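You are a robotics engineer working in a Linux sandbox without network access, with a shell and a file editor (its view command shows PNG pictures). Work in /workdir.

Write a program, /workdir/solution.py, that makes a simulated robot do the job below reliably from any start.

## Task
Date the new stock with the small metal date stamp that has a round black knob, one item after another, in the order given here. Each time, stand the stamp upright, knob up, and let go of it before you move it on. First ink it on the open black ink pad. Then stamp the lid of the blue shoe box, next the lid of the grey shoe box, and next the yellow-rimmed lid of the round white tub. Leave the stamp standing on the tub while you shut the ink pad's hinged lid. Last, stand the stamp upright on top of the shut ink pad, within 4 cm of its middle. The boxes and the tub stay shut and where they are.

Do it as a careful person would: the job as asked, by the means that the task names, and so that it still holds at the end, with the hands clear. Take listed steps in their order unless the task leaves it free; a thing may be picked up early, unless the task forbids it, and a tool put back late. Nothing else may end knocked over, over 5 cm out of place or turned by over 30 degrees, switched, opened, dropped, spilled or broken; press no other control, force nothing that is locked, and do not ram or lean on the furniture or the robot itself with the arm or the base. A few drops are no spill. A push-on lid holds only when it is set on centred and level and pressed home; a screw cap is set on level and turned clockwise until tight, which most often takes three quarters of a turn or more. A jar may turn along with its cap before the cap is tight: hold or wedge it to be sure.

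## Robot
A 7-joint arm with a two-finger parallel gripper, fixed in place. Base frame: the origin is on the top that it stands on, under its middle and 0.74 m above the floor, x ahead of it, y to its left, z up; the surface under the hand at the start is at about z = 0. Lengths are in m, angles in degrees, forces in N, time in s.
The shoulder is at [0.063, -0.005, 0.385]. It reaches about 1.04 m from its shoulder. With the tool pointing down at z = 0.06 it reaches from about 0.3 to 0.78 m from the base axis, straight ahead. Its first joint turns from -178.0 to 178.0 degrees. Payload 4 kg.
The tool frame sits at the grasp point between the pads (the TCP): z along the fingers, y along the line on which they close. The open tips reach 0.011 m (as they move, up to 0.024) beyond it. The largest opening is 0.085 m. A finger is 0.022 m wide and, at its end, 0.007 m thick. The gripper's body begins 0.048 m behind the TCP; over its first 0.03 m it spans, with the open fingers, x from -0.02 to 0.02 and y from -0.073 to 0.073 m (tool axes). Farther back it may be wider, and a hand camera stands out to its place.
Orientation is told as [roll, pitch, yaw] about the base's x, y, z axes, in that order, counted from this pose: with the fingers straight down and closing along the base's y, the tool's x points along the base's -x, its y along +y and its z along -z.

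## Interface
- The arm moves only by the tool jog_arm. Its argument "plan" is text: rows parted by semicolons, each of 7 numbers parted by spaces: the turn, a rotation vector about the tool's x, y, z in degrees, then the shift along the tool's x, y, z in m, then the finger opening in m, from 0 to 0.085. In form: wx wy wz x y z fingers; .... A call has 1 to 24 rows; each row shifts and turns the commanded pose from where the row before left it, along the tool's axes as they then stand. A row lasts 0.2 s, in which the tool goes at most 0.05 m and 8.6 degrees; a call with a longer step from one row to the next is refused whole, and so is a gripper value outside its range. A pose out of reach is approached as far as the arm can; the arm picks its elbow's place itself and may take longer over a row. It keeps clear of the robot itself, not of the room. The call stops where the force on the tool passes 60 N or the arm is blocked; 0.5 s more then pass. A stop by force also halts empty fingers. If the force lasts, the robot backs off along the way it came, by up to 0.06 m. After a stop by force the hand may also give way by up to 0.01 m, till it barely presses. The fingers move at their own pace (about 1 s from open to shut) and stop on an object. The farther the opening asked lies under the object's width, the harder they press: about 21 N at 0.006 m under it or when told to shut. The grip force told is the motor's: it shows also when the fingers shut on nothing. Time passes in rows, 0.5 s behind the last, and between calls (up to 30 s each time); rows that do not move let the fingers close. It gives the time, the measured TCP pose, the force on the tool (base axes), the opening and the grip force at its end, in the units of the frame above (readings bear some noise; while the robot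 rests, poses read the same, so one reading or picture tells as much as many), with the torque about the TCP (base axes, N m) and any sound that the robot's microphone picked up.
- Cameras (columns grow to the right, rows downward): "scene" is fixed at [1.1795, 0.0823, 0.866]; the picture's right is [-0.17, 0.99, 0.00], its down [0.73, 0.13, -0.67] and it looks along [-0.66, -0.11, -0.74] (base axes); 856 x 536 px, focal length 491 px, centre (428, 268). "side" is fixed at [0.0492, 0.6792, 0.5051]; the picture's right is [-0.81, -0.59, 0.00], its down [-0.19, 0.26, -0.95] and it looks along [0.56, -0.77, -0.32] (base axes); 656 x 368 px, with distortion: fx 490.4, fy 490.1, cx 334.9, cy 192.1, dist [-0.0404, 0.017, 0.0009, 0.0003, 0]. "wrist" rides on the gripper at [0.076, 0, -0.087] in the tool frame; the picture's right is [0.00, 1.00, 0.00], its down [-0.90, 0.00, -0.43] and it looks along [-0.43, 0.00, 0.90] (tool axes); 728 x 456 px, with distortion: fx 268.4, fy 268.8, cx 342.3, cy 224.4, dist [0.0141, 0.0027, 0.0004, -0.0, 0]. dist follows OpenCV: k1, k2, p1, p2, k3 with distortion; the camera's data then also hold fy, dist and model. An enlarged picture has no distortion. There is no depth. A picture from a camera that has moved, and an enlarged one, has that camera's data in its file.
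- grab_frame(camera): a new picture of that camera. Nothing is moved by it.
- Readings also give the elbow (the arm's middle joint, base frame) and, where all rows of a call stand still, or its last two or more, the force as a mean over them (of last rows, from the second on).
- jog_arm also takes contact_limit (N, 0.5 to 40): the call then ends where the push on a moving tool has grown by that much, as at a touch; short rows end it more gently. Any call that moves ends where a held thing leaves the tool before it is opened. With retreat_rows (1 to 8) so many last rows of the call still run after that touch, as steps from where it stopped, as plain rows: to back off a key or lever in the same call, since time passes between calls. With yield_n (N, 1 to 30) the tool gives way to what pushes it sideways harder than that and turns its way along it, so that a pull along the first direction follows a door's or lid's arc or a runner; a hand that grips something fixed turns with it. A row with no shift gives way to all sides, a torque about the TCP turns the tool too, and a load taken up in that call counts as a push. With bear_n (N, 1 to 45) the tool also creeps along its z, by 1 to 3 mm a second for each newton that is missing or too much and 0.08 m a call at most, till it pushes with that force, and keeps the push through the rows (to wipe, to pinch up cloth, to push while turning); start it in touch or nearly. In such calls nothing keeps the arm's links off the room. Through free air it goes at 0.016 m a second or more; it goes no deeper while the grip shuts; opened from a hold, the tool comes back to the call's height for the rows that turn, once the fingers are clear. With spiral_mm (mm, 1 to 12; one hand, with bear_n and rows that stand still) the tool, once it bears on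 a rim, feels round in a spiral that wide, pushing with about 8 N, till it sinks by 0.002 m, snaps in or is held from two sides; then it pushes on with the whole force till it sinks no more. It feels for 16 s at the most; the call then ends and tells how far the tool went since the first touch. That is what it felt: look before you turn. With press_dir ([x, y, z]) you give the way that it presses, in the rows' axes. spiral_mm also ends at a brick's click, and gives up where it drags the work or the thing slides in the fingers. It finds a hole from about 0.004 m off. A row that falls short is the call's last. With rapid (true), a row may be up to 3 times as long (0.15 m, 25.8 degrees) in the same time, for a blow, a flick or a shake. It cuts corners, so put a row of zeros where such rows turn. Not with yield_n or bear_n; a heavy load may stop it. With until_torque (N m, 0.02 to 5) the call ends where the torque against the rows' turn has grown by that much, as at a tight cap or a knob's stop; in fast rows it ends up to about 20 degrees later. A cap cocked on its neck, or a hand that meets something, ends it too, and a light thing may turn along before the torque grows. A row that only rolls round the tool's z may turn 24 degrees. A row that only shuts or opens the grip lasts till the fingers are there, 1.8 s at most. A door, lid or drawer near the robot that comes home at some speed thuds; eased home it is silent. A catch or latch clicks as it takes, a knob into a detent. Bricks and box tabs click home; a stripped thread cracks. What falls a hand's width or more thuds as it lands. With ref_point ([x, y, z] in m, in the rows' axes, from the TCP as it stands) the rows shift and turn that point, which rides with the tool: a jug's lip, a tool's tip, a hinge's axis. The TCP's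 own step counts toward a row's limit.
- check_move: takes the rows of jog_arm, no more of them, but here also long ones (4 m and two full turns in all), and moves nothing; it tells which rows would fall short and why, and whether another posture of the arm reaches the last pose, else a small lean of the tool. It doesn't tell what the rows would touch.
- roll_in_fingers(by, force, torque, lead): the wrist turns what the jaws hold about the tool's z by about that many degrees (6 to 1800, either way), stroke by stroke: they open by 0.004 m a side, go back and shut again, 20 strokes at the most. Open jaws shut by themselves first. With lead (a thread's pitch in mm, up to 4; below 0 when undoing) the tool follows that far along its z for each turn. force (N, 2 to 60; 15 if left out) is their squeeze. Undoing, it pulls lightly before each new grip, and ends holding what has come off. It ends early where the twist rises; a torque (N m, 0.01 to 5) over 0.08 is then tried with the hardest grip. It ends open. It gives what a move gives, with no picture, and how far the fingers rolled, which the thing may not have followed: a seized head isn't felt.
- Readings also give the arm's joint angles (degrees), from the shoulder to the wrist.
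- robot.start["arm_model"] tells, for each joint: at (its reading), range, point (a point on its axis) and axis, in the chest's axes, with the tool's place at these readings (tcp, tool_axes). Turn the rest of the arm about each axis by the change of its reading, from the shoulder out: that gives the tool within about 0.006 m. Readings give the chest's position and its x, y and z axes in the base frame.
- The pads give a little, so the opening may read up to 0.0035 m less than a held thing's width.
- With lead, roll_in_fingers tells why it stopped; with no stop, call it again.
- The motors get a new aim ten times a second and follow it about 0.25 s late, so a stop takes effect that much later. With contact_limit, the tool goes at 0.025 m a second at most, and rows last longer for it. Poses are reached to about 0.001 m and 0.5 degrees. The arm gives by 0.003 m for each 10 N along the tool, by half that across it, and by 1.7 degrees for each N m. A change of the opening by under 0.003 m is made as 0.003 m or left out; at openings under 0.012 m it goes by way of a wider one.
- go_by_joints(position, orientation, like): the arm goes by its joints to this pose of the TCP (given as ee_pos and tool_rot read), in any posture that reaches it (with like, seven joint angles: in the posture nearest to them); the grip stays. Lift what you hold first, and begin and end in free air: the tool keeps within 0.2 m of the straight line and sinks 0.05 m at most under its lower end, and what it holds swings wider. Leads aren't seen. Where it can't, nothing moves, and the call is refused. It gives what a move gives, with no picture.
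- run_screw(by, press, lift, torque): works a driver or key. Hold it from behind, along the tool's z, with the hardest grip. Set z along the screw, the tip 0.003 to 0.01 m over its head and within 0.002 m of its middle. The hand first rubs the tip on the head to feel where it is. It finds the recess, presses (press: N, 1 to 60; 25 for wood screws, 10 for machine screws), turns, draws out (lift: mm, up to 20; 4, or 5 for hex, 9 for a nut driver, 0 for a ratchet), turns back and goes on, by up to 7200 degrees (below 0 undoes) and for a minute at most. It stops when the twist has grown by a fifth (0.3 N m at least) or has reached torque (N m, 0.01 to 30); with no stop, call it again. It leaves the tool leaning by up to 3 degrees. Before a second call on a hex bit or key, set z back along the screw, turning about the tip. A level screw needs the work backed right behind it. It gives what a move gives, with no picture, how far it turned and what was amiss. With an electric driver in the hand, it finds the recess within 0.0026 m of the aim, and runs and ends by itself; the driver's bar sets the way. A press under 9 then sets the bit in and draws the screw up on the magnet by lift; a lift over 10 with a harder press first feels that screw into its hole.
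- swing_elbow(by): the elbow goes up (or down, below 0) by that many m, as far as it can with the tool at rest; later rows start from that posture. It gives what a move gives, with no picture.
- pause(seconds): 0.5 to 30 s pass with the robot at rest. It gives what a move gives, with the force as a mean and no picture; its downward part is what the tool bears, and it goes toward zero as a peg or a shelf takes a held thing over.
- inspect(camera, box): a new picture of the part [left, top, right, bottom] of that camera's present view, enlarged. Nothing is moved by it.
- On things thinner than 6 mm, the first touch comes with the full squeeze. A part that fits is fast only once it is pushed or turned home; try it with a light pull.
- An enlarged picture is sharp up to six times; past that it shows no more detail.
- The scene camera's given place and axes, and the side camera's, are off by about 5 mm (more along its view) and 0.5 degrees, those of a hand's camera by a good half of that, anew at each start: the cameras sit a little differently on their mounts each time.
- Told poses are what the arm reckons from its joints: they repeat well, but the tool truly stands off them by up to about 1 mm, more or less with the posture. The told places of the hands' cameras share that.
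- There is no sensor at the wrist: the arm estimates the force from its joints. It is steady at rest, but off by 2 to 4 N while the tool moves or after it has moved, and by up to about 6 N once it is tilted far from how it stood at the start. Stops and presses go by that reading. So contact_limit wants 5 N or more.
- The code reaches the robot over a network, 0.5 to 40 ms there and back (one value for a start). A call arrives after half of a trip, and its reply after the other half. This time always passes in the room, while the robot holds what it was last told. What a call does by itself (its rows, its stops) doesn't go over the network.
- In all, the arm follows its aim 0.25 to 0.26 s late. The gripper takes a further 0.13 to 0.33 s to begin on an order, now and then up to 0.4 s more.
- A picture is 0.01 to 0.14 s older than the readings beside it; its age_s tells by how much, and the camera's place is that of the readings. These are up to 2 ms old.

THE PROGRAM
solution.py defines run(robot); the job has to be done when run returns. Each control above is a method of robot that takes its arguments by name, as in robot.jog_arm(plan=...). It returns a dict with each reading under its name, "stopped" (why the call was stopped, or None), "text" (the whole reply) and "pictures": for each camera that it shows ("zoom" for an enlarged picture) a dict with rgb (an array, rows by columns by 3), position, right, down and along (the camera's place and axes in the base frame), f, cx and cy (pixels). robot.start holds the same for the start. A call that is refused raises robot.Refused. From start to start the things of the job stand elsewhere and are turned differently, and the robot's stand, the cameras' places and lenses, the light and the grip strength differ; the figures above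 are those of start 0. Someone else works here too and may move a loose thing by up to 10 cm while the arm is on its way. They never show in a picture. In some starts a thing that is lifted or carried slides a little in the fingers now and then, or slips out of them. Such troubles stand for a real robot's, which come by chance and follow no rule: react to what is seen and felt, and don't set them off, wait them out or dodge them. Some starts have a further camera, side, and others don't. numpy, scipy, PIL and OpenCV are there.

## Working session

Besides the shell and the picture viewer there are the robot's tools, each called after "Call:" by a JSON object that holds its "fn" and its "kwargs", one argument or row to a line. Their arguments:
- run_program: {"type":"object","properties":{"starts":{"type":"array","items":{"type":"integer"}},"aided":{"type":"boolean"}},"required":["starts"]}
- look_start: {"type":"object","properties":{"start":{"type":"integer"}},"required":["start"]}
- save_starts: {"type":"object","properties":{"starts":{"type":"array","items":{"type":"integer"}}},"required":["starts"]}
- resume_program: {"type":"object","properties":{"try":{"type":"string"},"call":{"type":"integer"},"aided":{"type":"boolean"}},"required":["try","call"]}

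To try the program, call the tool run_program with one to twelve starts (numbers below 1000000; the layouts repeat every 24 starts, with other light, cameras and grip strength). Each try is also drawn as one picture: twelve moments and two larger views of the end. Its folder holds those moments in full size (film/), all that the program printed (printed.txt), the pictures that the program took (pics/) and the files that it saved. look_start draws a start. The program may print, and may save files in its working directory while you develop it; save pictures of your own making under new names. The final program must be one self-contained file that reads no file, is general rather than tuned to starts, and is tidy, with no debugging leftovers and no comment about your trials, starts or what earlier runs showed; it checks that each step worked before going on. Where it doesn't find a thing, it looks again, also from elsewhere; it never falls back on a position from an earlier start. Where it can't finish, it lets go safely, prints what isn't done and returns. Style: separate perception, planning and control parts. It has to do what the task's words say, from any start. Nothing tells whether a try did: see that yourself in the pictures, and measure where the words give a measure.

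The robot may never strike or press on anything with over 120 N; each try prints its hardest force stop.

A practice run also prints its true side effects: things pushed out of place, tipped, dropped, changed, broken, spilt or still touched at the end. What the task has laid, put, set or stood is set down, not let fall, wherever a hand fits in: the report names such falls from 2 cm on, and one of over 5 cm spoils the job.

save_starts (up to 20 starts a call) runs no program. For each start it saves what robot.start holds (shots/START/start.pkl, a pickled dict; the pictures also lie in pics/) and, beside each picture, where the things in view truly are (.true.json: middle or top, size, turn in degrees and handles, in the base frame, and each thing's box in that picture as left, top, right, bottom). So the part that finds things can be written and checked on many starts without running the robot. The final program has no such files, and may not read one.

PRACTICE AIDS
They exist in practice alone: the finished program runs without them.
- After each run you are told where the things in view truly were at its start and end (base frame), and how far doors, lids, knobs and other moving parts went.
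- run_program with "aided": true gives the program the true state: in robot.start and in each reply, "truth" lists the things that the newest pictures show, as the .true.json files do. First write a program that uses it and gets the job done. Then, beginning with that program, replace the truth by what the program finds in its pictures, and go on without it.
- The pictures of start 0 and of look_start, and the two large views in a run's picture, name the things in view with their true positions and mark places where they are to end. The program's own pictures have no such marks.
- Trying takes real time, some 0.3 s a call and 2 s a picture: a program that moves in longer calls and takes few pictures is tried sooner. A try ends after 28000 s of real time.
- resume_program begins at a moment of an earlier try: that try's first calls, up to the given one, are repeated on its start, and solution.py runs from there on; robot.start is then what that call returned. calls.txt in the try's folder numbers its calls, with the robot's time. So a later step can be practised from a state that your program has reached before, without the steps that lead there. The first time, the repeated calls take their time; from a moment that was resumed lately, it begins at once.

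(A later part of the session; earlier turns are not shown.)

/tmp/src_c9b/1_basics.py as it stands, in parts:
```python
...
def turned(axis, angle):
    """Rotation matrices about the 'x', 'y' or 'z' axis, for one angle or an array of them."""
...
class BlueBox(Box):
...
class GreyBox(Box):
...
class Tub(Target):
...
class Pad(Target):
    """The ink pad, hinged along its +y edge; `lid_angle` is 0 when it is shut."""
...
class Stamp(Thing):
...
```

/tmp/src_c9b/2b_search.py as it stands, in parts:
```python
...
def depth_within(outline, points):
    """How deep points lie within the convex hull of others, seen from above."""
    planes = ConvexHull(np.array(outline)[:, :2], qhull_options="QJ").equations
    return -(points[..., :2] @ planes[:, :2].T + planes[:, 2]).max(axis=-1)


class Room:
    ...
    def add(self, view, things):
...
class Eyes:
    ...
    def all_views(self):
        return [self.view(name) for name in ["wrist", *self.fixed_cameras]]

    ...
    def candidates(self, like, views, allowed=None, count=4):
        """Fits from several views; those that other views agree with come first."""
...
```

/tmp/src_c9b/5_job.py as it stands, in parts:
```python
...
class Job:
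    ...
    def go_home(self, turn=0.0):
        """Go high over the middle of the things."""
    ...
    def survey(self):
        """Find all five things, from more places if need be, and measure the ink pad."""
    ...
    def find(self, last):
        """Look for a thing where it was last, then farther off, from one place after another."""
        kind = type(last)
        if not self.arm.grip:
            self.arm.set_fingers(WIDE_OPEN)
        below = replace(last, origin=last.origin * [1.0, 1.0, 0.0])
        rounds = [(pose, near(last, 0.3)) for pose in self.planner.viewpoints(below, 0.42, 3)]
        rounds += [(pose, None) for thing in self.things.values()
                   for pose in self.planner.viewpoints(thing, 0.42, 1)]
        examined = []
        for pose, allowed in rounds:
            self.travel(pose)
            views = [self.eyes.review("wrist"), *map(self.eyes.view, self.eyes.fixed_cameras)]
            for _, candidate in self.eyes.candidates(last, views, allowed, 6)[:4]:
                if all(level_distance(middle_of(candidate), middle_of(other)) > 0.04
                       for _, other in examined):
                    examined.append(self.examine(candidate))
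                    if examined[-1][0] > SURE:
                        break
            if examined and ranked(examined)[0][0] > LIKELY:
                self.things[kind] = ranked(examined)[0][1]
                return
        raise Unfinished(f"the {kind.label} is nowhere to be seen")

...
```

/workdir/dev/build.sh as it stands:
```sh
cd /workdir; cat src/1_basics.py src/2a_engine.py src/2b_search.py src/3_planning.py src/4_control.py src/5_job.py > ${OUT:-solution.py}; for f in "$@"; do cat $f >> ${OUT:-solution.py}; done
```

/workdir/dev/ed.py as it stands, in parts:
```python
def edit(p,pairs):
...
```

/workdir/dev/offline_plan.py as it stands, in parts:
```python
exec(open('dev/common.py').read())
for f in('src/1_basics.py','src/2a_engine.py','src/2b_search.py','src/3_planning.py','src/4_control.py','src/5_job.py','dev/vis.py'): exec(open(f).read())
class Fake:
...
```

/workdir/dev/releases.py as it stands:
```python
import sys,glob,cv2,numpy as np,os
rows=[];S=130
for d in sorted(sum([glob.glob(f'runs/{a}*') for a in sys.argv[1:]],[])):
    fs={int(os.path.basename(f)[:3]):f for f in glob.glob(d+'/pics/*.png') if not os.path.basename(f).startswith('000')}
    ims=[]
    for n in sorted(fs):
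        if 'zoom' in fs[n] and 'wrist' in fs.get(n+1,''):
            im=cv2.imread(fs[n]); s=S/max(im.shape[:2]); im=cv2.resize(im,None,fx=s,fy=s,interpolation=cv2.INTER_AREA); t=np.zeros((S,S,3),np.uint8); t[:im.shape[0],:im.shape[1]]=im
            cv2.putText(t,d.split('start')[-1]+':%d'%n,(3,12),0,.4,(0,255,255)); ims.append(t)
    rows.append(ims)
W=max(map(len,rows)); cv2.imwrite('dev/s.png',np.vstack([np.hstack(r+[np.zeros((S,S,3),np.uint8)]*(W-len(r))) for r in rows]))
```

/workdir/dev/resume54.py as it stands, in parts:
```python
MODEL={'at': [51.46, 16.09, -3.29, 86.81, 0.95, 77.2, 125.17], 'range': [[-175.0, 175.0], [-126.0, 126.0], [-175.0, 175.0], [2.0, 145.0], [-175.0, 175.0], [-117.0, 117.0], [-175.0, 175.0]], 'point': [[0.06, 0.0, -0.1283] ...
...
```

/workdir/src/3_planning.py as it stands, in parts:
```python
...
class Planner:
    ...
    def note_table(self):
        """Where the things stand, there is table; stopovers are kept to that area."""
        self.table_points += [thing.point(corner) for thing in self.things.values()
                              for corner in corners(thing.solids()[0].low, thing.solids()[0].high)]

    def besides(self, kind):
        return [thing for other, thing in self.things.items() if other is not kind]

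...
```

View /workdir/dev/s.png

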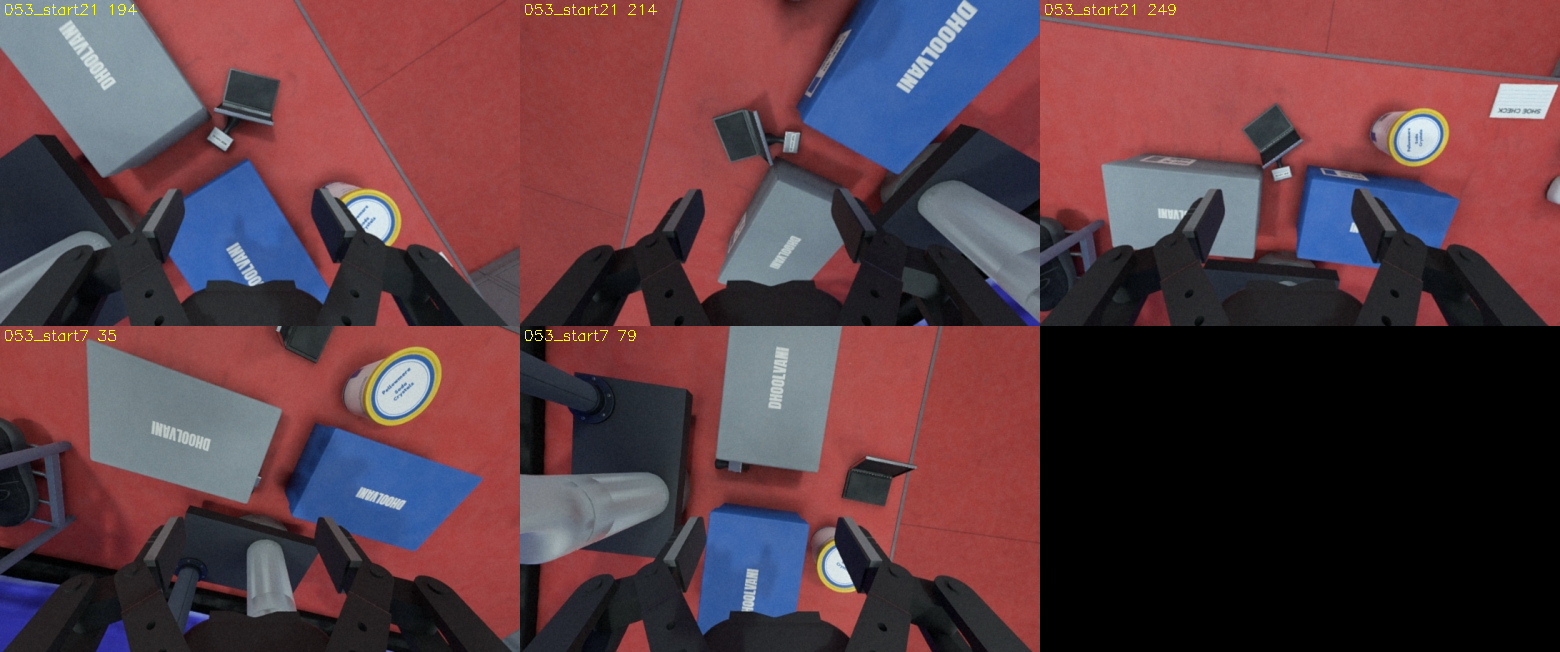

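```bash
cd /workdir && cat > /tmp/e5.py <<'E'
import sys; sys.path.insert(0,'dev')
from ed import edit
edit('5_job.py',[("""        rounds += [(pose, None) for thing in self.things.values()
""","""        rounds += [(pose, self.planner.among_things) for thing in self.things.values()
"""),
("""            for _, candidate in self.eyes.candidates(last, views, allowed, 6)[:4]:
""","""            candidates = [thing for _, thing in self.eyes.candidates(last, views, allowed, 6)[:4]]
            for candidate in candidates if examined else [*candidates, last]:
""")])
edit('3_planning.py',[("""    def besides(self, kind):
""","""    def among_things(self, points):
        return depth_within(self.table_points, points) > -0.25

    def besides(self, kind):
""")])
E
python3 /tmp/e5.py; cat dev/resume54.py; grep -n "^   1[89][0-9] " runs/053_start21/log.txt | cut -c1-120 | sed -n 5,14p; grep ">> find" runs/053_start21/log.txt
```

```text
MODEL={'at': [51.46, 16.09, -3.29, 86.81, 0.95, 77.2, 125.17], 'range': [[-175.0, 175.0], [-126.0, 126.0], [-175.0, 175.0], [2.0, 145.0], [-175.0, 175.0], [-117.0, 117.0], [-175.0, 175.0]], 'point': [[0.06, 0.0, -0.1283], [0.0642, -0.0033, 0.0], [0.1055, 0.0383, 0.2022], [0.1366, 0.0876, 0.4044], [0.2485, 0.2574, 0.3581], [0.3078, 0.3419, 0.3345], [0.3076, 0.3418, 0.167]], 'axis': [[0.0, 0.0, 1.0], [-0.7822, 0.623, 0.0], [-0.1727, -0.2168, -0.9608], [-0.8153, 0.5788, 0.0159], [-0.5614, -0.797, 0.2228], [-0.8175, 0.5759, -0.0002], [0.0006, 0.0012, 1.0]], 'slides': [False, False, False, False, False, False, False], 'tcp': [0.3075, 0.3416, 0.025], 'tool_axes': [[-1.0, -0.0001, 0.0006], [-0.0001, 1.0, -0.0012], [-0.0006, -0.0012, -1.0]]}
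_run0=run
def run(robot):
    class R:
        def __getattr__(s,n): return getattr(robot,n)
    r=R(); st=dict(robot.jog_arm(plan='0 0 0 0 0 0 0.085')); st['arm_model']=MODEL; st['pictures']={c:robot.grab_frame(camera=c)['pictures'][c] for c in('scene','side','wrist')}; r.start=st
    old=Job.steps
    def steps(self):
        def fake():
            self.things[Pad]=Pad(np.array([.467,.233,0]),turned('z',172.),0.); self.things[Stamp]=Stamp(np.array([.672,.186,.111]),turned('z',152.))
            self.things.update({Tub:Tub(np.array([.673,.187,0])),BlueBox:BlueBox(np.array([.82,-.047,0])),GreyBox:GreyBox(np.array([.4,-.047,0]))})
            self.survey(); self.pad_place=np.array([.52,.215,0]); return True
        return [('fake',fake)]+old(self)[5:]
    Job.steps=steps
    _run0(r)
412:   184 jog 373.8 [0.3044, 0.0553, 0.1354] [-19.7, 4.9, -74.7] 0.0524 [9, 37, 0, 124, -4, 40, 100] [0, 1, 1]  
415:   185 jog 375.3 [0.3044, 0.0553, 0.1355] [-19.6, 4.8, -74.7] 0.0 [9, 37, 0, 124, -4, 40, 100] [0, 1, 1]  
416:   186 jog 376.6 [0.2832, 0.0534, 0.0792] [-20.2, 5.3, -74.7] 0.0 [9, 45, 0, 128, -6, 28, 103] [2, 1, 0]  
417:   187 jog 378.9 [0.2697, 0.0542, 0.0419] [-20.0, 4.8, -74.7] 0.0 [10, 52, -1, 130, -6, 19, 102] [0, 1, 0]  
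420:   188 jog 382.6 [0.3417, 0.0351, 0.0434] [-19.9, 4.6, -74.7] 0.0 [6, 52, 1, 117, -3, 31, 104] [-2, 1, 3]  
421:   189 jog 383.6 [0.3316, 0.0373, 0.0422] [-19.9, 4.8, -74.7] 0.0 [6, 52, 0, 119, -3, 30, 103] [0, 0, 0]  
422:   190 jog 385.3 [0.3665, 0.0388, 0.1366] [-19.9, 4.8, -74.6] 0.0 [7, 40, 2, 112, -3, 48, 103] [0, 2, -1]  
427:   191 jog 387.2 [0.3665, 0.0388, 0.1365] [-19.9, 4.8, -74.6] 0.0849 [7, 40, 2, 112, -3, 48, 103] [1, 2, -1]  
428:   192 jog 388.5 [0.3662, 0.039, 0.1808] [-19.9, 4.8, -74.7] 0.0849 [7, 35, 2, 111, -2, 55, 102] [1, 1, -1]  
429:   193 go_ 390.6 [0.3801, -0.0259, 0.3132] [-0.2, 20.0, -124.0] 0.0849 [-23, 6, 1, 124, -26, 50, 97] [-1, -1, 0]  
>> find(Stamp([0.466, -0.155, 0.192] yaw -29 tilt 20 dir 122))
>> find(Stamp([0.244, 0.057, 0.19] yaw -174 tilt 21 dir 39))
>> find(Stamp([0.286, 0.032, 0.014] yaw 112 tilt 88 dir 22))
>> find(Stamp([0.266, 0.049, 0.014] yaw 106 tilt 88 dir 16))
>> find(Stamp([0.259, 0.065, 0.013] yaw 99 tilt 88 dir 9))
>> find(Stamp([0.356, 0.023, 0.014] yaw 104 tilt 88 dir 14))
>> find(Stamp([0.489, 0.049, 0.013] yaw 44 tilt 0 dir 0))
>> find(Stamp([0.435, -0.836, 0.044] yaw -9 tilt 116 dir -68))
```

```bash
cd /workdir && { grep "^MODEL" dev/resume54.py | sed 's/^/\n\n/'; cat <<'E'
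_run0=run
def run(robot):
    class R:
        def __getattr__(s,n): return getattr(robot,n)
    r=R(); st=dict(robot.jog_arm(plan='0 0 0 0 0 0 0.085')); st['arm_model']=MODEL; st['pictures']={c:robot.grab_frame(camera=c)['pictures'][c] for c in('scene','side','wrist') if c!='side' or SIDE}; r.start=st
    old=Job.steps
    def steps(self):
        def fake():
            self.things.update({Pad:Pad(np.array([.473,.092,0]),turned('z',132.),110.),Tub:Tub(np.array([.495,-.218,0])),BlueBox:BlueBox(np.array([.285,-.172,0]),turned('z',88.)),GreyBox:GreyBox(np.array([.278,.25,0]),turned('z',90.))})
            self.survey() if Stamp in self.things and 0 else None
            self.go_home(); v=self.eyes.all_views()
            for view in v: self.eyes.room.add(view,list(self.things.values()))
            self.things.pop(Stamp,None); self.planner.note_table(); self.planner.table_points+=[np.array([.422,.42,0])]; self.pad_place=self.things[Pad].origin
            self.last_stamp=Stamp(np.array([.356,.023,.014]),turned('z',104.)@turned('x',88.)); return True
        return [('fake',fake)]+old(self)[1:3]
    Job.steps=steps
    _run0(r)
SIDE=True
E
} > dev/resume21.py; bash dev/build.sh dev/tap.py dev/resume21.py
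```

```text
(no output)
```

Call:
{"fn": "resume_program", "kwargs": {
  "try": "053_start21",
  "call": 193,
  "aided": true
}}

```text
start 21: the program ran to its end; ended at 1150 s after 352 calls; force stops 0; side effects: dater was dropped, not set down; picture: runs/054_start21/film.png
truly, at the start (base frame, m): date stamp middle [0.422, 0.406, 0.041], turned -155.0 degrees; ink pad middle [0.473, 0.092, 0.007], turned 132.0 degrees; box lid middle [0.278, -0.17, 0.102], turned 90.0 degrees; box lid middle [0.278, 0.25, 0.102], turned 90.0 degrees; lid middle [0.495, -0.218, 0.106], turned 16.0 degrees; ink pad lid middle [0.433, 0.056, 0.04], turned to 110.1 degrees (shut 0.0, open 180.0); shoe box middle [0.278, 0.25, 0.058], turned 90.0 degrees
truly, at the end (base frame, m): date stamp middle [0.289, -0.182, 0.16], turned -45.0 degrees; ink pad middle [0.496, 0.107, 0.007], turned 160.0 degrees; box lid middle [0.29, -0.18, 0.102], turned 85.0 degrees; box lid middle [0.278, 0.25, 0.102], turned 90.0 degrees; lid middle [0.495, -0.218, 0.106], turned 16.0 degrees; ink pad lid middle [0.472, 0.038, 0.016], turned to 157.3 degrees (shut 0.0, open 180.0); shoe box middle [0.29, -0.18, 0.058], turned 85.0 degrees; soda crystals tub middle [0.495, -0.218, 0.054], turned 16.0 degrees
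truly, parts that move: ink pad lid turns from 0 (shut) to 180 (open) degrees: 110.1 at the start, 108 to 180 on the way, 157.3 at the end
MOVED 516.4 ink pad [0.473, 0.093, 0.007] [0.464, 0.089, 0.007] 133.0 162.0
MOVED 593.6 ink pad [0.464, 0.089, 0.007] [0.482, 0.097, 0.025] 161.0 148.0
SETBACK 87 593.6 take_stamp the hand was stopped on its way
MOVED 594.9 ink pad [0.482, 0.097, 0.025] [0.477, 0.097, 0.007] 148.0 150.0
MOVED 681.8 ink pad [0.477, 0.097, 0.007] [0.481, 0.1, 0.007] 150.0 148.0
SETBACK 203 845.5 take_stamp the fingers missed the stamp
MOVED 1023.8 ink pad [0.481, 0.1, 0.007] [0.495, 0.106, 0.007] 148.0 159.0
MOVED 1023.8 box0 [0.285, -0.172, 0.102] [0.29, -0.18, 0.102] 88.0 85.0
calls 348 pics 92 clock 1150.1 cpu 187 {'take_stamp': 9, 'put_stamp': 2, 'push_stamp': 5, 'find': 9, 'shut_pad': 0, 'go_home': 1}
```

```bash
cd /workdir && bash dev/build.sh && python3 dev/unused.py; awk 'length>100' solution.py; rm -rf /tmp/src_c9c; cp -r src /tmp/src_c9c; md5sum solution.py
```

```text
unused ['_', '__init__', 'run']
undefined set()
41f37106d0a00cc2393eb62816cd4c6d  solution.py
```

Call:
{"fn": "run_program", "kwargs": {
  "starts": [312,313,314,315,316,317,318,319,320,321,322,323]
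}}

```text
start 312: the program ran to its end; ended at 234 s after 142 calls; force stops 0; side effects: none; picture: runs/055_start312/film.png
truly, at the start (base frame, m): date stamp middle [0.336, -0.033, 0.041], turned 72.0 degrees; ink pad middle [0.565, 0.048, 0.007], turned -113.0 degrees; box lid middle [0.82, -0.303, 0.102], turned 180.0 degrees; box lid middle [0.4, -0.303, 0.102], turned 180.0 degrees; lid middle [0.792, 0.167, 0.106], turned 119.0 degrees; ink pad lid middle [0.615, 0.027, 0.04], turned to 110.1 degrees (shut 0.0, open 180.0)
truly, at the end (base frame, m): date stamp middle [0.562, 0.048, 0.056], turned 96.0 degrees; ink pad middle [0.565, 0.048, 0.007], turned -113.0 degrees; box lid middle [0.82, -0.303, 0.102], turned 180.0 degrees; box lid middle [0.4, -0.303, 0.102], turned 180.0 degrees; lid middle [0.792, 0.167, 0.106], turned 119.0 degrees; ink pad lid middle [0.565, 0.048, 0.014], turned to -0.0 degrees (shut 0.0, open 180.0); soda crystals tub middle [0.792, 0.167, 0.054], turned 119.0 degrees; shoe box middle [0.4, -0.303, 0.058], turned 180.0 degrees
truly, parts that move: ink pad lid turns from 0 (shut) to 180 (open) degrees: 110.1 at the start, -0 to 110.1 on the way, -0 at the end

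start 313: the program ran to its end; ended at 327 s after 183 calls; force stops 0; side effects: none; picture: runs/055_start313/film.png
truly, at the start (base frame, m): date stamp middle [0.367, -0.021, 0.041], turned 172.0 degrees; ink pad middle [0.459, 0.209, 0.007], turned 116.0 degrees; box lid middle [0.82, -0.277, 0.102], turned -180.0 degrees; box lid middle [0.4, -0.277, 0.102], turned -180.0 degrees; lid middle [0.677, -0.047, 0.106], turned 155.0 degrees; ink pad lid middle [0.41, 0.185, 0.04], turned to 110.1 degrees (shut 0.0, open 180.0); soda crystals tub middle [0.677, -0.047, 0.054], turned 155.0 degrees
truly, at the end (base frame, m): date stamp middle [0.483, 0.183, 0.056], turned 63.0 degrees; ink pad middle [0.484, 0.184, 0.007], turned 99.0 degrees; box lid middle [0.82, -0.277, 0.102], turned -180.0 degrees; box lid middle [0.4, -0.277, 0.102], turned 180.0 degrees; lid middle [0.677, -0.047, 0.106], turned 155.0 degrees; ink pad lid middle [0.484, 0.184, 0.014], turned to -0.0 degrees (shut 0.0, open 180.0); soda crystals tub middle [0.677, -0.047, 0.054], turned 155.0 degrees
truly, parts that move: ink pad lid turns from 0 (shut) to 180 (open) degrees: 110.1 at the start, -0 to 110.1 on the way, -0 at the end

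start 314: the program ran to its end; ended at 228 s after 140 calls; force stops 0; side effects: none; picture: runs/055_start314/film.png
truly, at the start (base frame, m): date stamp middle [0.411, 0.31, 0.041], turned -179.0 degrees; ink pad middle [0.438, 0.469, 0.007], turned -167.0 degrees; box lid middle [0.729, 0.418, 0.102], turned -135.0 degrees; box lid middle [0.432, 0.121, 0.102], turned -135.0 degrees; lid middle [0.702, 0.678, 0.106], turned -57.0 degrees; ink pad lid middle [0.45, 0.416, 0.04], turned to 110.1 degrees (shut 0.0, open 180.0); trail shoe middle [0.367, -0.181, 0.278], turned -44.0 degrees; shoe box middle [0.432, 0.121, 0.058], turned -135.0 degrees; green-striped trainer middle [0.363, -0.175, 0.447], turned -45.0 degrees; mesh trainer middle [0.36, -0.188, 0.101], turned -44.0 degrees; trail shoe middle [0.289, -0.262, 0.277], turned -46.0 degrees; green-striped trainer middle [0.283, -0.256, 0.446], turned -46.0 degrees
truly, at the end (base frame, m): date stamp middle [0.437, 0.469, 0.056], turned -150.0 degrees; ink pad middle [0.438, 0.469, 0.007], turned -167.0 degrees; box lid middle [0.729, 0.418, 0.102], turned -135.0 degrees; box lid middle [0.432, 0.121, 0.102], turned -135.0 degrees; lid middle [0.702, 0.678, 0.106], turned -57.0 degrees; ink pad lid middle [0.438, 0.469, 0.014], turned to -0.0 degrees (shut 0.0, open 180.0); shoe box middle [0.432, 0.121, 0.058], turned -135.0 degrees; shoe box middle [0.729, 0.418, 0.058], turned -135.0 degrees; soda crystals tub middle [0.702, 0.678, 0.054], turned -57.0 degrees
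truly, parts that move: ink pad lid turns from 0 (shut) to 180 (open) degrees: 110.1 at the start, -0 to 110.1 on the way, -0 at the end

start 315: the program ran to its end; ended at 202 s after 131 calls; force stops 0; side effects: none; picture: runs/055_start315/film.png
truly, at the start (base frame, m): date stamp middle [0.344, 0.186, 0.041], turned 44.0 degrees; ink pad middle [0.454, -0.007, 0.007], turned -152.0 degrees; box lid middle [0.77, -0.271, 0.102], turned 180.0 degrees; box lid middle [0.35, -0.271, 0.102], turned 180.0 degrees; lid middle [0.874, 0.107, 0.106], turned -64.0 degrees; ink pad lid middle [0.479, -0.055, 0.04], turned to 110.1 degrees (shut 0.0, open 180.0)
truly, at the end (base frame, m): date stamp middle [0.455, -0.007, 0.056], turned -69.0 degrees; ink pad middle [0.454, -0.007, 0.007], turned -152.0 degrees; box lid middle [0.77, -0.271, 0.102], turned 180.0 degrees; box lid middle [0.35, -0.271, 0.102], turned 180.0 degrees; lid middle [0.874, 0.107, 0.106], turned -64.0 degrees; ink pad lid middle [0.454, -0.007, 0.014], turned to -0.0 degrees (shut 0.0, open 180.0); shoe box middle [0.35, -0.271, 0.058], turned 180.0 degrees
truly, parts that move: ink pad lid turns from 0 (shut) to 180 (open) degrees: 110.1 at the start, -0 to 110.1 on the way, -0 at the end

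start 316: the program ran to its end; ended at 209 s after 135 calls; force stops 0; side effects: none; picture: runs/055_start316/film.png
truly, at the start (base frame, m): date stamp middle [0.331, 0.026, 0.041], turned 80.0 degrees; ink pad middle [0.663, 0.068, 0.007], turned 23.0 degrees; box lid middle [0.82, -0.291, 0.102], turned 180.0 degrees; box lid middle [0.4, -0.291, 0.102], turned 180.0 degrees; lid middle [0.958, -0.027, 0.106], turned 14.0 degrees; ink pad lid middle [0.641, 0.118, 0.04], turned to 110.1 degrees (shut 0.0, open 180.0); shoe box middle [0.4, -0.291, 0.058], turned 180.0 degrees; green-striped trainer middle [0.032, -0.331, 0.447], turned -90.0 degrees; trail shoe middle [0.031, -0.338, 0.278], turned -89.0 degrees
truly, at the end (base frame, m): date stamp middle [0.663, 0.066, 0.056], turned 32.0 degrees; ink pad middle [0.663, 0.068, 0.007], turned 23.0 degrees; box lid middle [0.82, -0.291, 0.102], turned 180.0 degrees; box lid middle [0.4, -0.291, 0.102], turned 180.0 degrees; lid middle [0.958, -0.027, 0.106], turned 14.0 degrees; ink pad lid middle [0.663, 0.068, 0.014], turned to -0.0 degrees (shut 0.0, open 180.0); soda crystals tub middle [0.958, -0.027, 0.054], turned 14.0 degrees; shoe box middle [0.4, -0.291, 0.058], turned 180.0 degrees; shoe box middle [0.82, -0.291, 0.058], turned 180.0 degrees
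truly, parts that move: ink pad lid turns from 0 (shut) to 180 (open) degrees: 110.1 at the start, -0 to 110.1 on the way, -0 at the end

start 317: the program ran to its end; ended at 251 s after 153 calls; force stops 0; side effects: none; picture: runs/055_start317/film.png
truly, at the start (base frame, m): date stamp middle [0.346, 0.077, 0.041], turned -125.0 degrees; ink pad middle [0.846, 0.073, 0.007], turned 26.0 degrees; box lid middle [0.97, -0.22, 0.102], turned 180.0 degrees; box lid middle [0.55, -0.22, 0.102], turned 180.0 degrees; lid middle [1.053, 0.021, 0.106], turned -178.0 degrees; ink pad lid middle [0.822, 0.122, 0.04], turned to 110.1 degrees (shut 0.0, open 180.0)
truly, at the end (base frame, m): date stamp middle [0.846, 0.071, 0.056], turned 145.0 degrees; ink pad middle [0.846, 0.073, 0.007], turned 26.0 degrees; box lid middle [0.97, -0.22, 0.102], turned 180.0 degrees; box lid middle [0.55, -0.22, 0.102], turned 180.0 degrees; lid middle [1.053, 0.021, 0.106], turned -178.0 degrees; ink pad lid middle [0.846, 0.073, 0.014], turned to -0.0 degrees (shut 0.0, open 180.0); soda crystals tub middle [1.053, 0.021, 0.054], turned -178.0 degrees; shoe box middle [0.55, -0.22, 0.058], turned 180.0 degrees; shoe box middle [0.97, -0.22, 0.058], turned 180.0 degrees
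truly, parts that move: ink pad lid turns from 0 (shut) to 180 (open) degrees: 110.1 at the start, -0 to 110.1 on the way, -0 at the end

start 318: the program ran to its end; ended at 205 s after 132 calls; force stops 0; side effects: none; picture: runs/055_start318/film.png
truly, at the start (base frame, m): date stamp middle [0.326, 0.24, 0.041], turned -114.0 degrees; ink pad middle [0.52, 0.215, 0.007], turned 164.0 degrees; box lid middle [0.82, -0.047, 0.102], turned -180.0 degrees; box lid middle [0.4, -0.047, 0.102], turned -180.0 degrees; lid middle [0.673, 0.187, 0.106], turned 69.0 degrees; ink pad lid middle [0.505, 0.163, 0.04], turned to 110.1 degrees (shut 0.0, open 180.0); shoe box middle [0.4, -0.047, 0.058], turned -180.0 degrees
truly, at the end (base frame, m): date stamp middle [0.52, 0.216, 0.056], turned 157.0 degrees; ink pad middle [0.52, 0.215, 0.007], turned 164.0 degrees; box lid middle [0.82, -0.047, 0.102], turned 180.0 degrees; box lid middle [0.4, -0.047, 0.102], turned 180.0 degrees; lid middle [0.673, 0.187, 0.106], turned 69.0 degrees; ink pad lid middle [0.52, 0.215, 0.014], turned to -0.0 degrees (shut 0.0, open 180.0); soda crystals tub middle [0.673, 0.187, 0.054], turned 69.0 degrees; shoe box middle [0.4, -0.047, 0.058], turned 180.0 degrees
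truly, parts that move: ink pad lid turns from 0 (shut) to 180 (open) degrees: 110.1 at the start, -0 to 110.1 on the way, -0 at the end

start 319: the program ran to its end; ended at 190 s after 132 calls; force stops 0; side effects: none; picture: runs/055_start319/film.png
truly, at the start (base frame, m): date stamp middle [0.564, 0.419, 0.041], turned -131.0 degrees; ink pad middle [0.552, 0.07, 0.007], turned -3.0 degrees; box lid middle [0.294, -0.17, 0.102], turned 90.0 degrees; box lid middle [0.294, 0.25, 0.102], turned 90.0 degrees; lid middle [0.481, -0.089, 0.106], turned -23.0 degrees; ink pad lid middle [0.555, 0.125, 0.04], turned to 110.1 degrees (shut 0.0, open 180.0); soda crystals tub middle [0.481, -0.089, 0.054], turned -23.0 degrees; shoe box middle [0.294, -0.17, 0.058], turned 90.0 degrees
truly, at the end (base frame, m): date stamp middle [0.554, 0.071, 0.056], turned -164.0 degrees; ink pad middle [0.552, 0.07, 0.007], turned -3.0 degrees; box lid middle [0.294, -0.17, 0.102], turned 90.0 degrees; box lid middle [0.294, 0.25, 0.102], turned 90.0 degrees; lid middle [0.481, -0.089, 0.106], turned -23.0 degrees; ink pad lid middle [0.552, 0.07, 0.014], turned to -0.0 degrees (shut 0.0, open 180.0); soda crystals tub middle [0.481, -0.089, 0.054], turned -23.0 degrees; shoe box middle [0.294, 0.25, 0.058], turned 90.0 degrees; shoe box middle [0.294, -0.17, 0.058], turned 90.0 degrees
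truly, parts that move: ink pad lid turns from 0 (shut) to 180 (open) degrees: 110.1 at the start, -0 to 110.1 on the way, -0 at the end

start 320: the program ran to its end; ended at 212 s after 135 calls; force stops 0; side effects: none; picture: runs/055_start320/film.png
truly, at the start (base frame, m): date stamp middle [0.353, 0.17, 0.041], turned 125.0 degrees; ink pad middle [0.613, 0.08, 0.007], turned -47.0 degrees; box lid middle [0.87, -0.116, 0.102], turned 180.0 degrees; box lid middle [0.45, -0.116, 0.102], turned 180.0 degrees; lid middle [0.964, 0.131, 0.106], turned 42.0 degrees; ink pad lid middle [0.653, 0.117, 0.04], turned to 110.1 degrees (shut 0.0, open 180.0); shoe box middle [0.45, -0.116, 0.058], turned 180.0 degrees; green-striped trainer middle [0.082, -0.331, 0.447], turned -90.0 degrees; trail shoe middle [0.081, -0.338, 0.278], turned -89.0 degrees
truly, at the end (base frame, m): date stamp middle [0.611, 0.079, 0.056], turned -156.0 degrees; ink pad middle [0.613, 0.08, 0.007], turned -47.0 degrees; box lid middle [0.87, -0.116, 0.102], turned 180.0 degrees; box lid middle [0.45, -0.116, 0.102], turned 180.0 degrees; lid middle [0.964, 0.131, 0.106], turned 42.0 degrees; ink pad lid middle [0.613, 0.08, 0.014], turned to -0.0 degrees (shut 0.0, open 180.0); shoe box middle [0.45, -0.116, 0.058], turned 180.0 degrees; shoe box middle [0.87, -0.116, 0.058], turned 180.0 degrees
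truly, parts that move: ink pad lid turns from 0 (shut) to 180 (open) degrees: 110.1 at the start, -0 to 110.1 on the way, -0 at the end

start 321: the program ran to its end; ended at 208 s after 134 calls; force stops 0; side effects: none; picture: runs/055_start321/film.png
truly, at the start (base frame, m): date stamp middle [0.356, 0.154, 0.041], turned 137.0 degrees; ink pad middle [0.645, 0.058, 0.007], turned -102.0 degrees; box lid middle [0.82, -0.128, 0.102], turned -180.0 degrees; box lid middle [0.4, -0.128, 0.102], turned -180.0 degrees; lid middle [0.862, 0.121, 0.106], turned 81.0 degrees; ink pad lid middle [0.698, 0.046, 0.04], turned to 110.1 degrees (shut 0.0, open 180.0); shoe box middle [0.4, -0.128, 0.058], turned -180.0 degrees; soda crystals tub middle [0.862, 0.121, 0.054], turned 81.0 degrees
truly, at the end (base frame, m): date stamp middle [0.646, 0.059, 0.056], turned 164.0 degrees; ink pad middle [0.645, 0.058, 0.007], turned -102.0 degrees; box lid middle [0.82, -0.128, 0.102], turned -180.0 degrees; box lid middle [0.4, -0.128, 0.102], turned -180.0 degrees; lid middle [0.862, 0.121, 0.106], turned 81.0 degrees; ink pad lid middle [0.645, 0.058, 0.014], turned to -0.0 degrees (shut 0.0, open 180.0); soda crystals tub middle [0.862, 0.121, 0.054], turned 81.0 degrees; shoe box middle [0.4, -0.128, 0.058], turned -180.0 degrees; shoe box middle [0.82, -0.128, 0.058], turned -180.0 degrees
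truly, parts that move: ink pad lid turns from 0 (shut) to 180 (open) degrees: 110.1 at the start, -0 to 110.1 on the way, -0 at the end

start 322: the program ran to its end; ended at 229 s after 151 calls; force stops 0; side effects: none; picture: runs/055_start322/film.png
truly, at the start (base frame, m): date stamp middle [0.578, 0.309, 0.041], turned 115.0 degrees; ink pad middle [0.528, -0.146, 0.007], turned 21.0 degrees; box lid middle [0.283, -0.27, 0.102], turned 90.0 degrees; box lid middle [0.283, 0.15, 0.102], turned 90.0 degrees; lid middle [0.47, -0.42, 0.106], turned -25.0 degrees; ink pad lid middle [0.509, -0.095, 0.04], turned to 110.1 degrees (shut 0.0, open 180.0)
truly, at the end (base frame, m): date stamp middle [0.53, -0.149, 0.056], turned -161.0 degrees; ink pad middle [0.528, -0.146, 0.007], turned 21.0 degrees; box lid middle [0.283, -0.27, 0.102], turned 90.0 degrees; box lid middle [0.283, 0.15, 0.102], turned 90.0 degrees; lid middle [0.47, -0.42, 0.106], turned -25.0 degrees; ink pad lid middle [0.528, -0.146, 0.014], turned to -0.0 degrees (shut 0.0, open 180.0); soda crystals tub middle [0.47, -0.42, 0.054], turned -25.0 degrees; shoe box middle [0.283, -0.27, 0.058], turned 90.0 degrees; shoe box middle [0.283, 0.15, 0.058], turned 90.0 degrees
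truly, parts that move: ink pad lid turns from 0 (shut) to 180 (open) degrees: 110.1 at the start, -0 to 110.1 on the way, -0 at the end

start 323: the program ran to its end; ended at 238 s after 152 calls; force stops 0; side effects: none; picture: runs/055_start323/film.png
truly, at the start (base frame, m): date stamp middle [0.328, 0.272, 0.041], turned -64.0 degrees; ink pad middle [0.511, 0.193, 0.007], turned -120.0 degrees; box lid middle [0.87, -0.198, 0.102], turned 180.0 degrees; box lid middle [0.45, -0.198, 0.102], turned 180.0 degrees; lid middle [0.786, 0.116, 0.106], turned -135.0 degrees; ink pad lid middle [0.558, 0.166, 0.04], turned to 110.1 degrees (shut 0.0, open 180.0); shoe box middle [0.45, -0.198, 0.058], turned 180.0 degrees
truly, at the end (base frame, m): date stamp middle [0.512, 0.194, 0.056], turned -31.0 degrees; ink pad middle [0.511, 0.193, 0.007], turned -120.0 degrees; box lid middle [0.87, -0.198, 0.102], turned 180.0 degrees; box lid middle [0.449, -0.203, 0.102], turned -179.0 degrees; lid middle [0.786, 0.116, 0.106], turned -135.0 degrees; ink pad lid middle [0.511, 0.193, 0.014], turned to -0.0 degrees (shut 0.0, open 180.0); soda crystals tub middle [0.786, 0.116, 0.054], turned -135.0 degrees
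truly, parts that move: ink pad lid turns from 0 (shut) to 180 (open) degrees: 110.1 at the start, -0 to 110.1 on the way, -0 at the end
```

```bash
cd /workdir && md5sum solution.py && wc -l solution.py && python3 dev/unused.py; awk 'length>100' solution.py | wc -l; python3 dev/releases.py 055; ls; ls dev
```

```text
41f37106d0a00cc2393eb62816cd4c6d  solution.py
2171 solution.py
unused ['_', '__init__', 'run']
undefined set()
0
__pycache__
dev
pics
runs
shots
solution.py
src
start0
aided_job.py
base.py
build.sh
camfit.py
carry.py
case.py
common.py
contact.py
d1.py
d2.py
d3.py
d4.py
disc.py
drop.py
ed.py
findset.py
fingerfit.py
first.py
flat.py
g2.py
grid.py
kd.py
lg.sh
lib.py
lidtest.py
lying.py
lying_case.py
nullfit.py
offline_plan.py
padback.py
padrecs.py
padtest.py
probe.py
probe2.py
probe3.py
probe_flip.py
recs.py
releases.py
resume21.py
resume54.py
s.png
seed.py
sheet.py
sheet0.png
sheet1.png
sheet10.png
sheet2.png
sheet3.png
sl.sh
stampset.py
synth.py
t1.py
t2.py
t3.py
t4.py
t5.py
t6.py
tap.py
test_drag.py
tubcase.py
unused.py
v1.py
vis.py
why.py
```

View /workdir/dev/s.png

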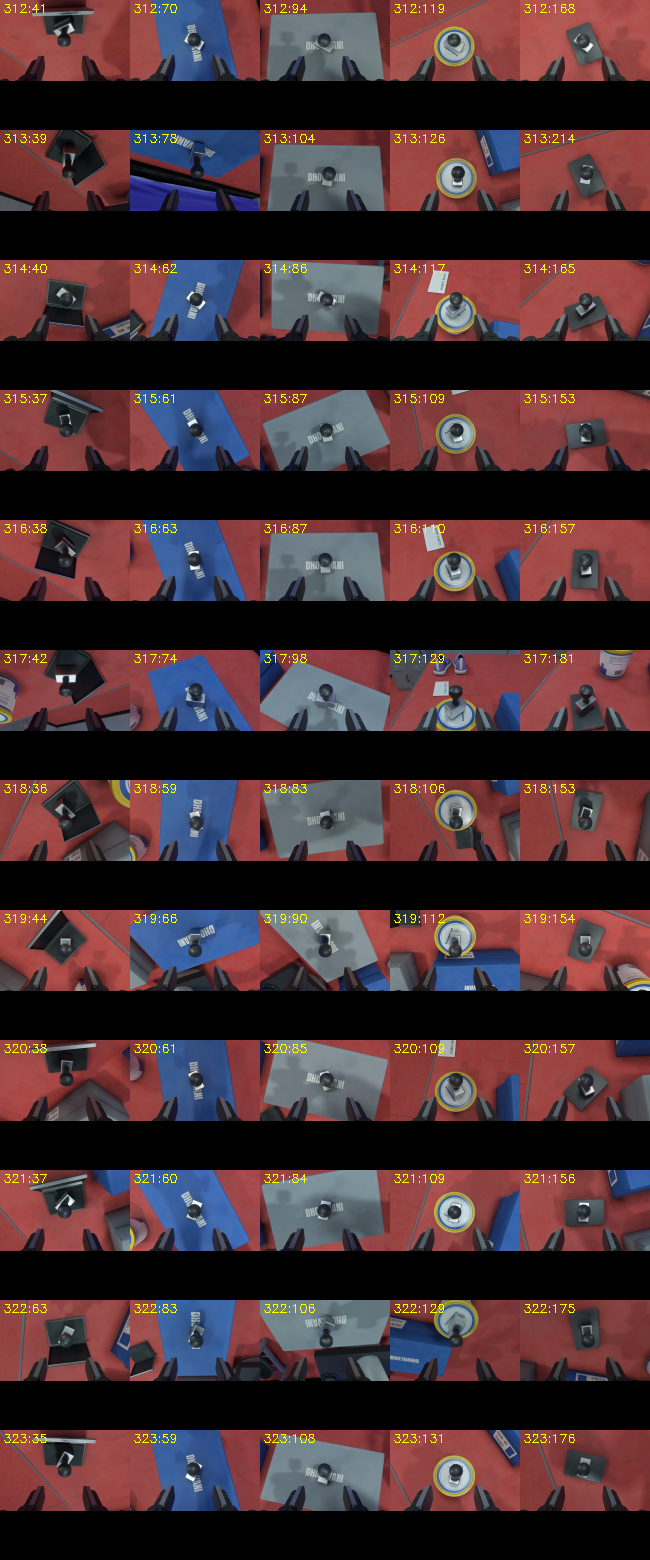

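```bash
cd /workdir && cat dev/releases.py; ls runs | tail -5; ls runs/055*
```

```text
import sys,glob,cv2,numpy as np,os
rows=[];S=130
for d in sorted(sum([glob.glob(f'runs/{a}*') for a in sys.argv[1:]],[])):
    fs={int(os.path.basename(f)[:3]):f for f in glob.glob(d+'/pics/*.png') if not os.path.basename(f).startswith('000')}
    ims=[]
    for n in sorted(fs):
        if 'zoom' in fs[n] and 'wrist' in fs.get(n+1,''):
            im=cv2.imread(fs[n]); s=S/max(im.shape[:2]); im=cv2.resize(im,None,fx=s,fy=s,interpolation=cv2.INTER_AREA); t=np.zeros((S,S,3),np.uint8); t[:im.shape[0],:im.shape[1]]=im
            cv2.putText(t,d.split('start')[-1]+':%d'%n,(3,12),0,.4,(0,255,255)); ims.append(t)
    rows.append(ims)
W=max(map(len,rows)); cv2.imwrite('dev/s.png',np.vstack([np.hstack(r+[np.zeros((S,S,3),np.uint8)]*(W-len(r))) for r in rows]))
055_start319
055_start320
055_start321
055_start322
055_start323
runs/055_start312:
calls.txt
film
film.png
pics
printed.txt
solution.py

runs/055_start313:
calls.txt
film
film.png
pics
printed.txt
solution.py

runs/055_start314:
calls.txt
film
film.png
pics
printed.txt
solution.py

runs/055_start315:
calls.txt
film
film.png
pics
printed.txt
solution.py

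runs/055_start316:
calls.txt
film
film.png
pics
printed.txt
solution.py

runs/055_start317:
calls.txt
film
film.png
pics
printed.txt
solution.py

runs/055_start318:
calls.txt
film
film.png
pics
printed.txt
solution.py

runs/055_start319:
calls.txt
film
film.png
pics
printed.txt
solution.py

runs/055_start320:
calls.txt
film
film.png
pics
printed.txt
solution.py

runs/055_start321:
calls.txt
film
film.png
pics
printed.txt
solution.py

runs/055_start322:
calls.txt
film
film.png
pics
printed.txt
solution.py

runs/055_start323:
calls.txt
film
film.png
pics
printed.txt
solution.py
```

```bash
cd /workdir && cat runs/055_start313/printed.txt; cut -c1-150 runs/055_start313/calls.txt | sed -n 95,190p
```

```text
95 164.7 s jog_arm
96 164.7 s inspect
97 165.8 s jog_arm
98 167.7 s go_by_joints
99 170.0 s go_by_joints
100 170.9 s jog_arm
101 173.2 s jog_arm
102 174.5 s jog_arm
103 176.3 s jog_arm
104 176.3 s inspect
105 177.0 s grab_frame
106 177.2 s grab_frame
107 180.3 s go_by_joints
108 183.4 s go_by_joints
109 186.4 s go_by_joints
110 189.5 s go_by_joints
111 189.5 s inspect
112 190.0 s inspect
113 192.5 s go_by_joints
114 192.6 s inspect
115 194.6 s jog_arm
116 198.9 s jog_arm
117 203.3 s jog_arm
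118 207.4 s jog_arm
119 212.2 s jog_arm
120 213.7 s jog_arm
121 215.4 s jog_arm
122 215.5 s grab_frame
123 218.4 s go_by_joints
124 218.4 s inspect
125 218.7 s inspect
126 221.8 s go_by_joints
127 224.2 s go_by_joints
128 225.9 s jog_arm
129 230.8 s jog_arm
130 233.2 s jog_arm
131 234.1 s jog_arm
132 235.8 s jog_arm
133 237.4 s jog_arm
134 239.7 s go_by_joints
135 242.0 s go_by_joints
136 242.1 s inspect
137 242.4 s inspect
138 245.4 s go_by_joints
139 247.8 s go_by_joints
140 249.3 s jog_arm
141 254.0 s jog_arm
142 256.0 s jog_arm
143 256.9 s jog_arm
144 258.8 s jog_arm
145 260.5 s jog_arm
146 263.0 s go_by_joints
147 265.5 s go_by_joints
148 265.5 s inspect
149 265.8 s inspect
150 268.9 s go_by_joints
151 271.4 s go_by_joints
152 272.9 s jog_arm
153 277.8 s jog_arm
154 279.8 s jog_arm
155 280.7 s jog_arm
156 282.4 s jog_arm
157 284.1 s jog_arm
158 286.9 s go_by_joints
159 289.6 s go_by_joints
160 289.6 s inspect
161 289.9 s inspect
162 290.3 s grab_frame
163 294.9 s go_by_joints
164 298.5 s go_by_joints
165 298.5 s inspect
166 300.5 s jog_arm
167 302.8 s jog_arm
168 304.1 s jog_arm
169 305.4 s jog_arm
170 308.1 s go_by_joints
171 310.8 s go_by_joints
172 313.6 s go_by_joints
173 315.2 s jog_arm
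174 315.2 s inspect
175 316.4 s jog_arm
176 318.1 s go_by_joints
177 319.0 s jog_arm
178 321.6 s jog_arm
179 323.1 s jog_arm
180 324.9 s jog_arm
181 324.9 s inspect
182 325.6 s grab_frame
183 327.0 s jog_arm
```

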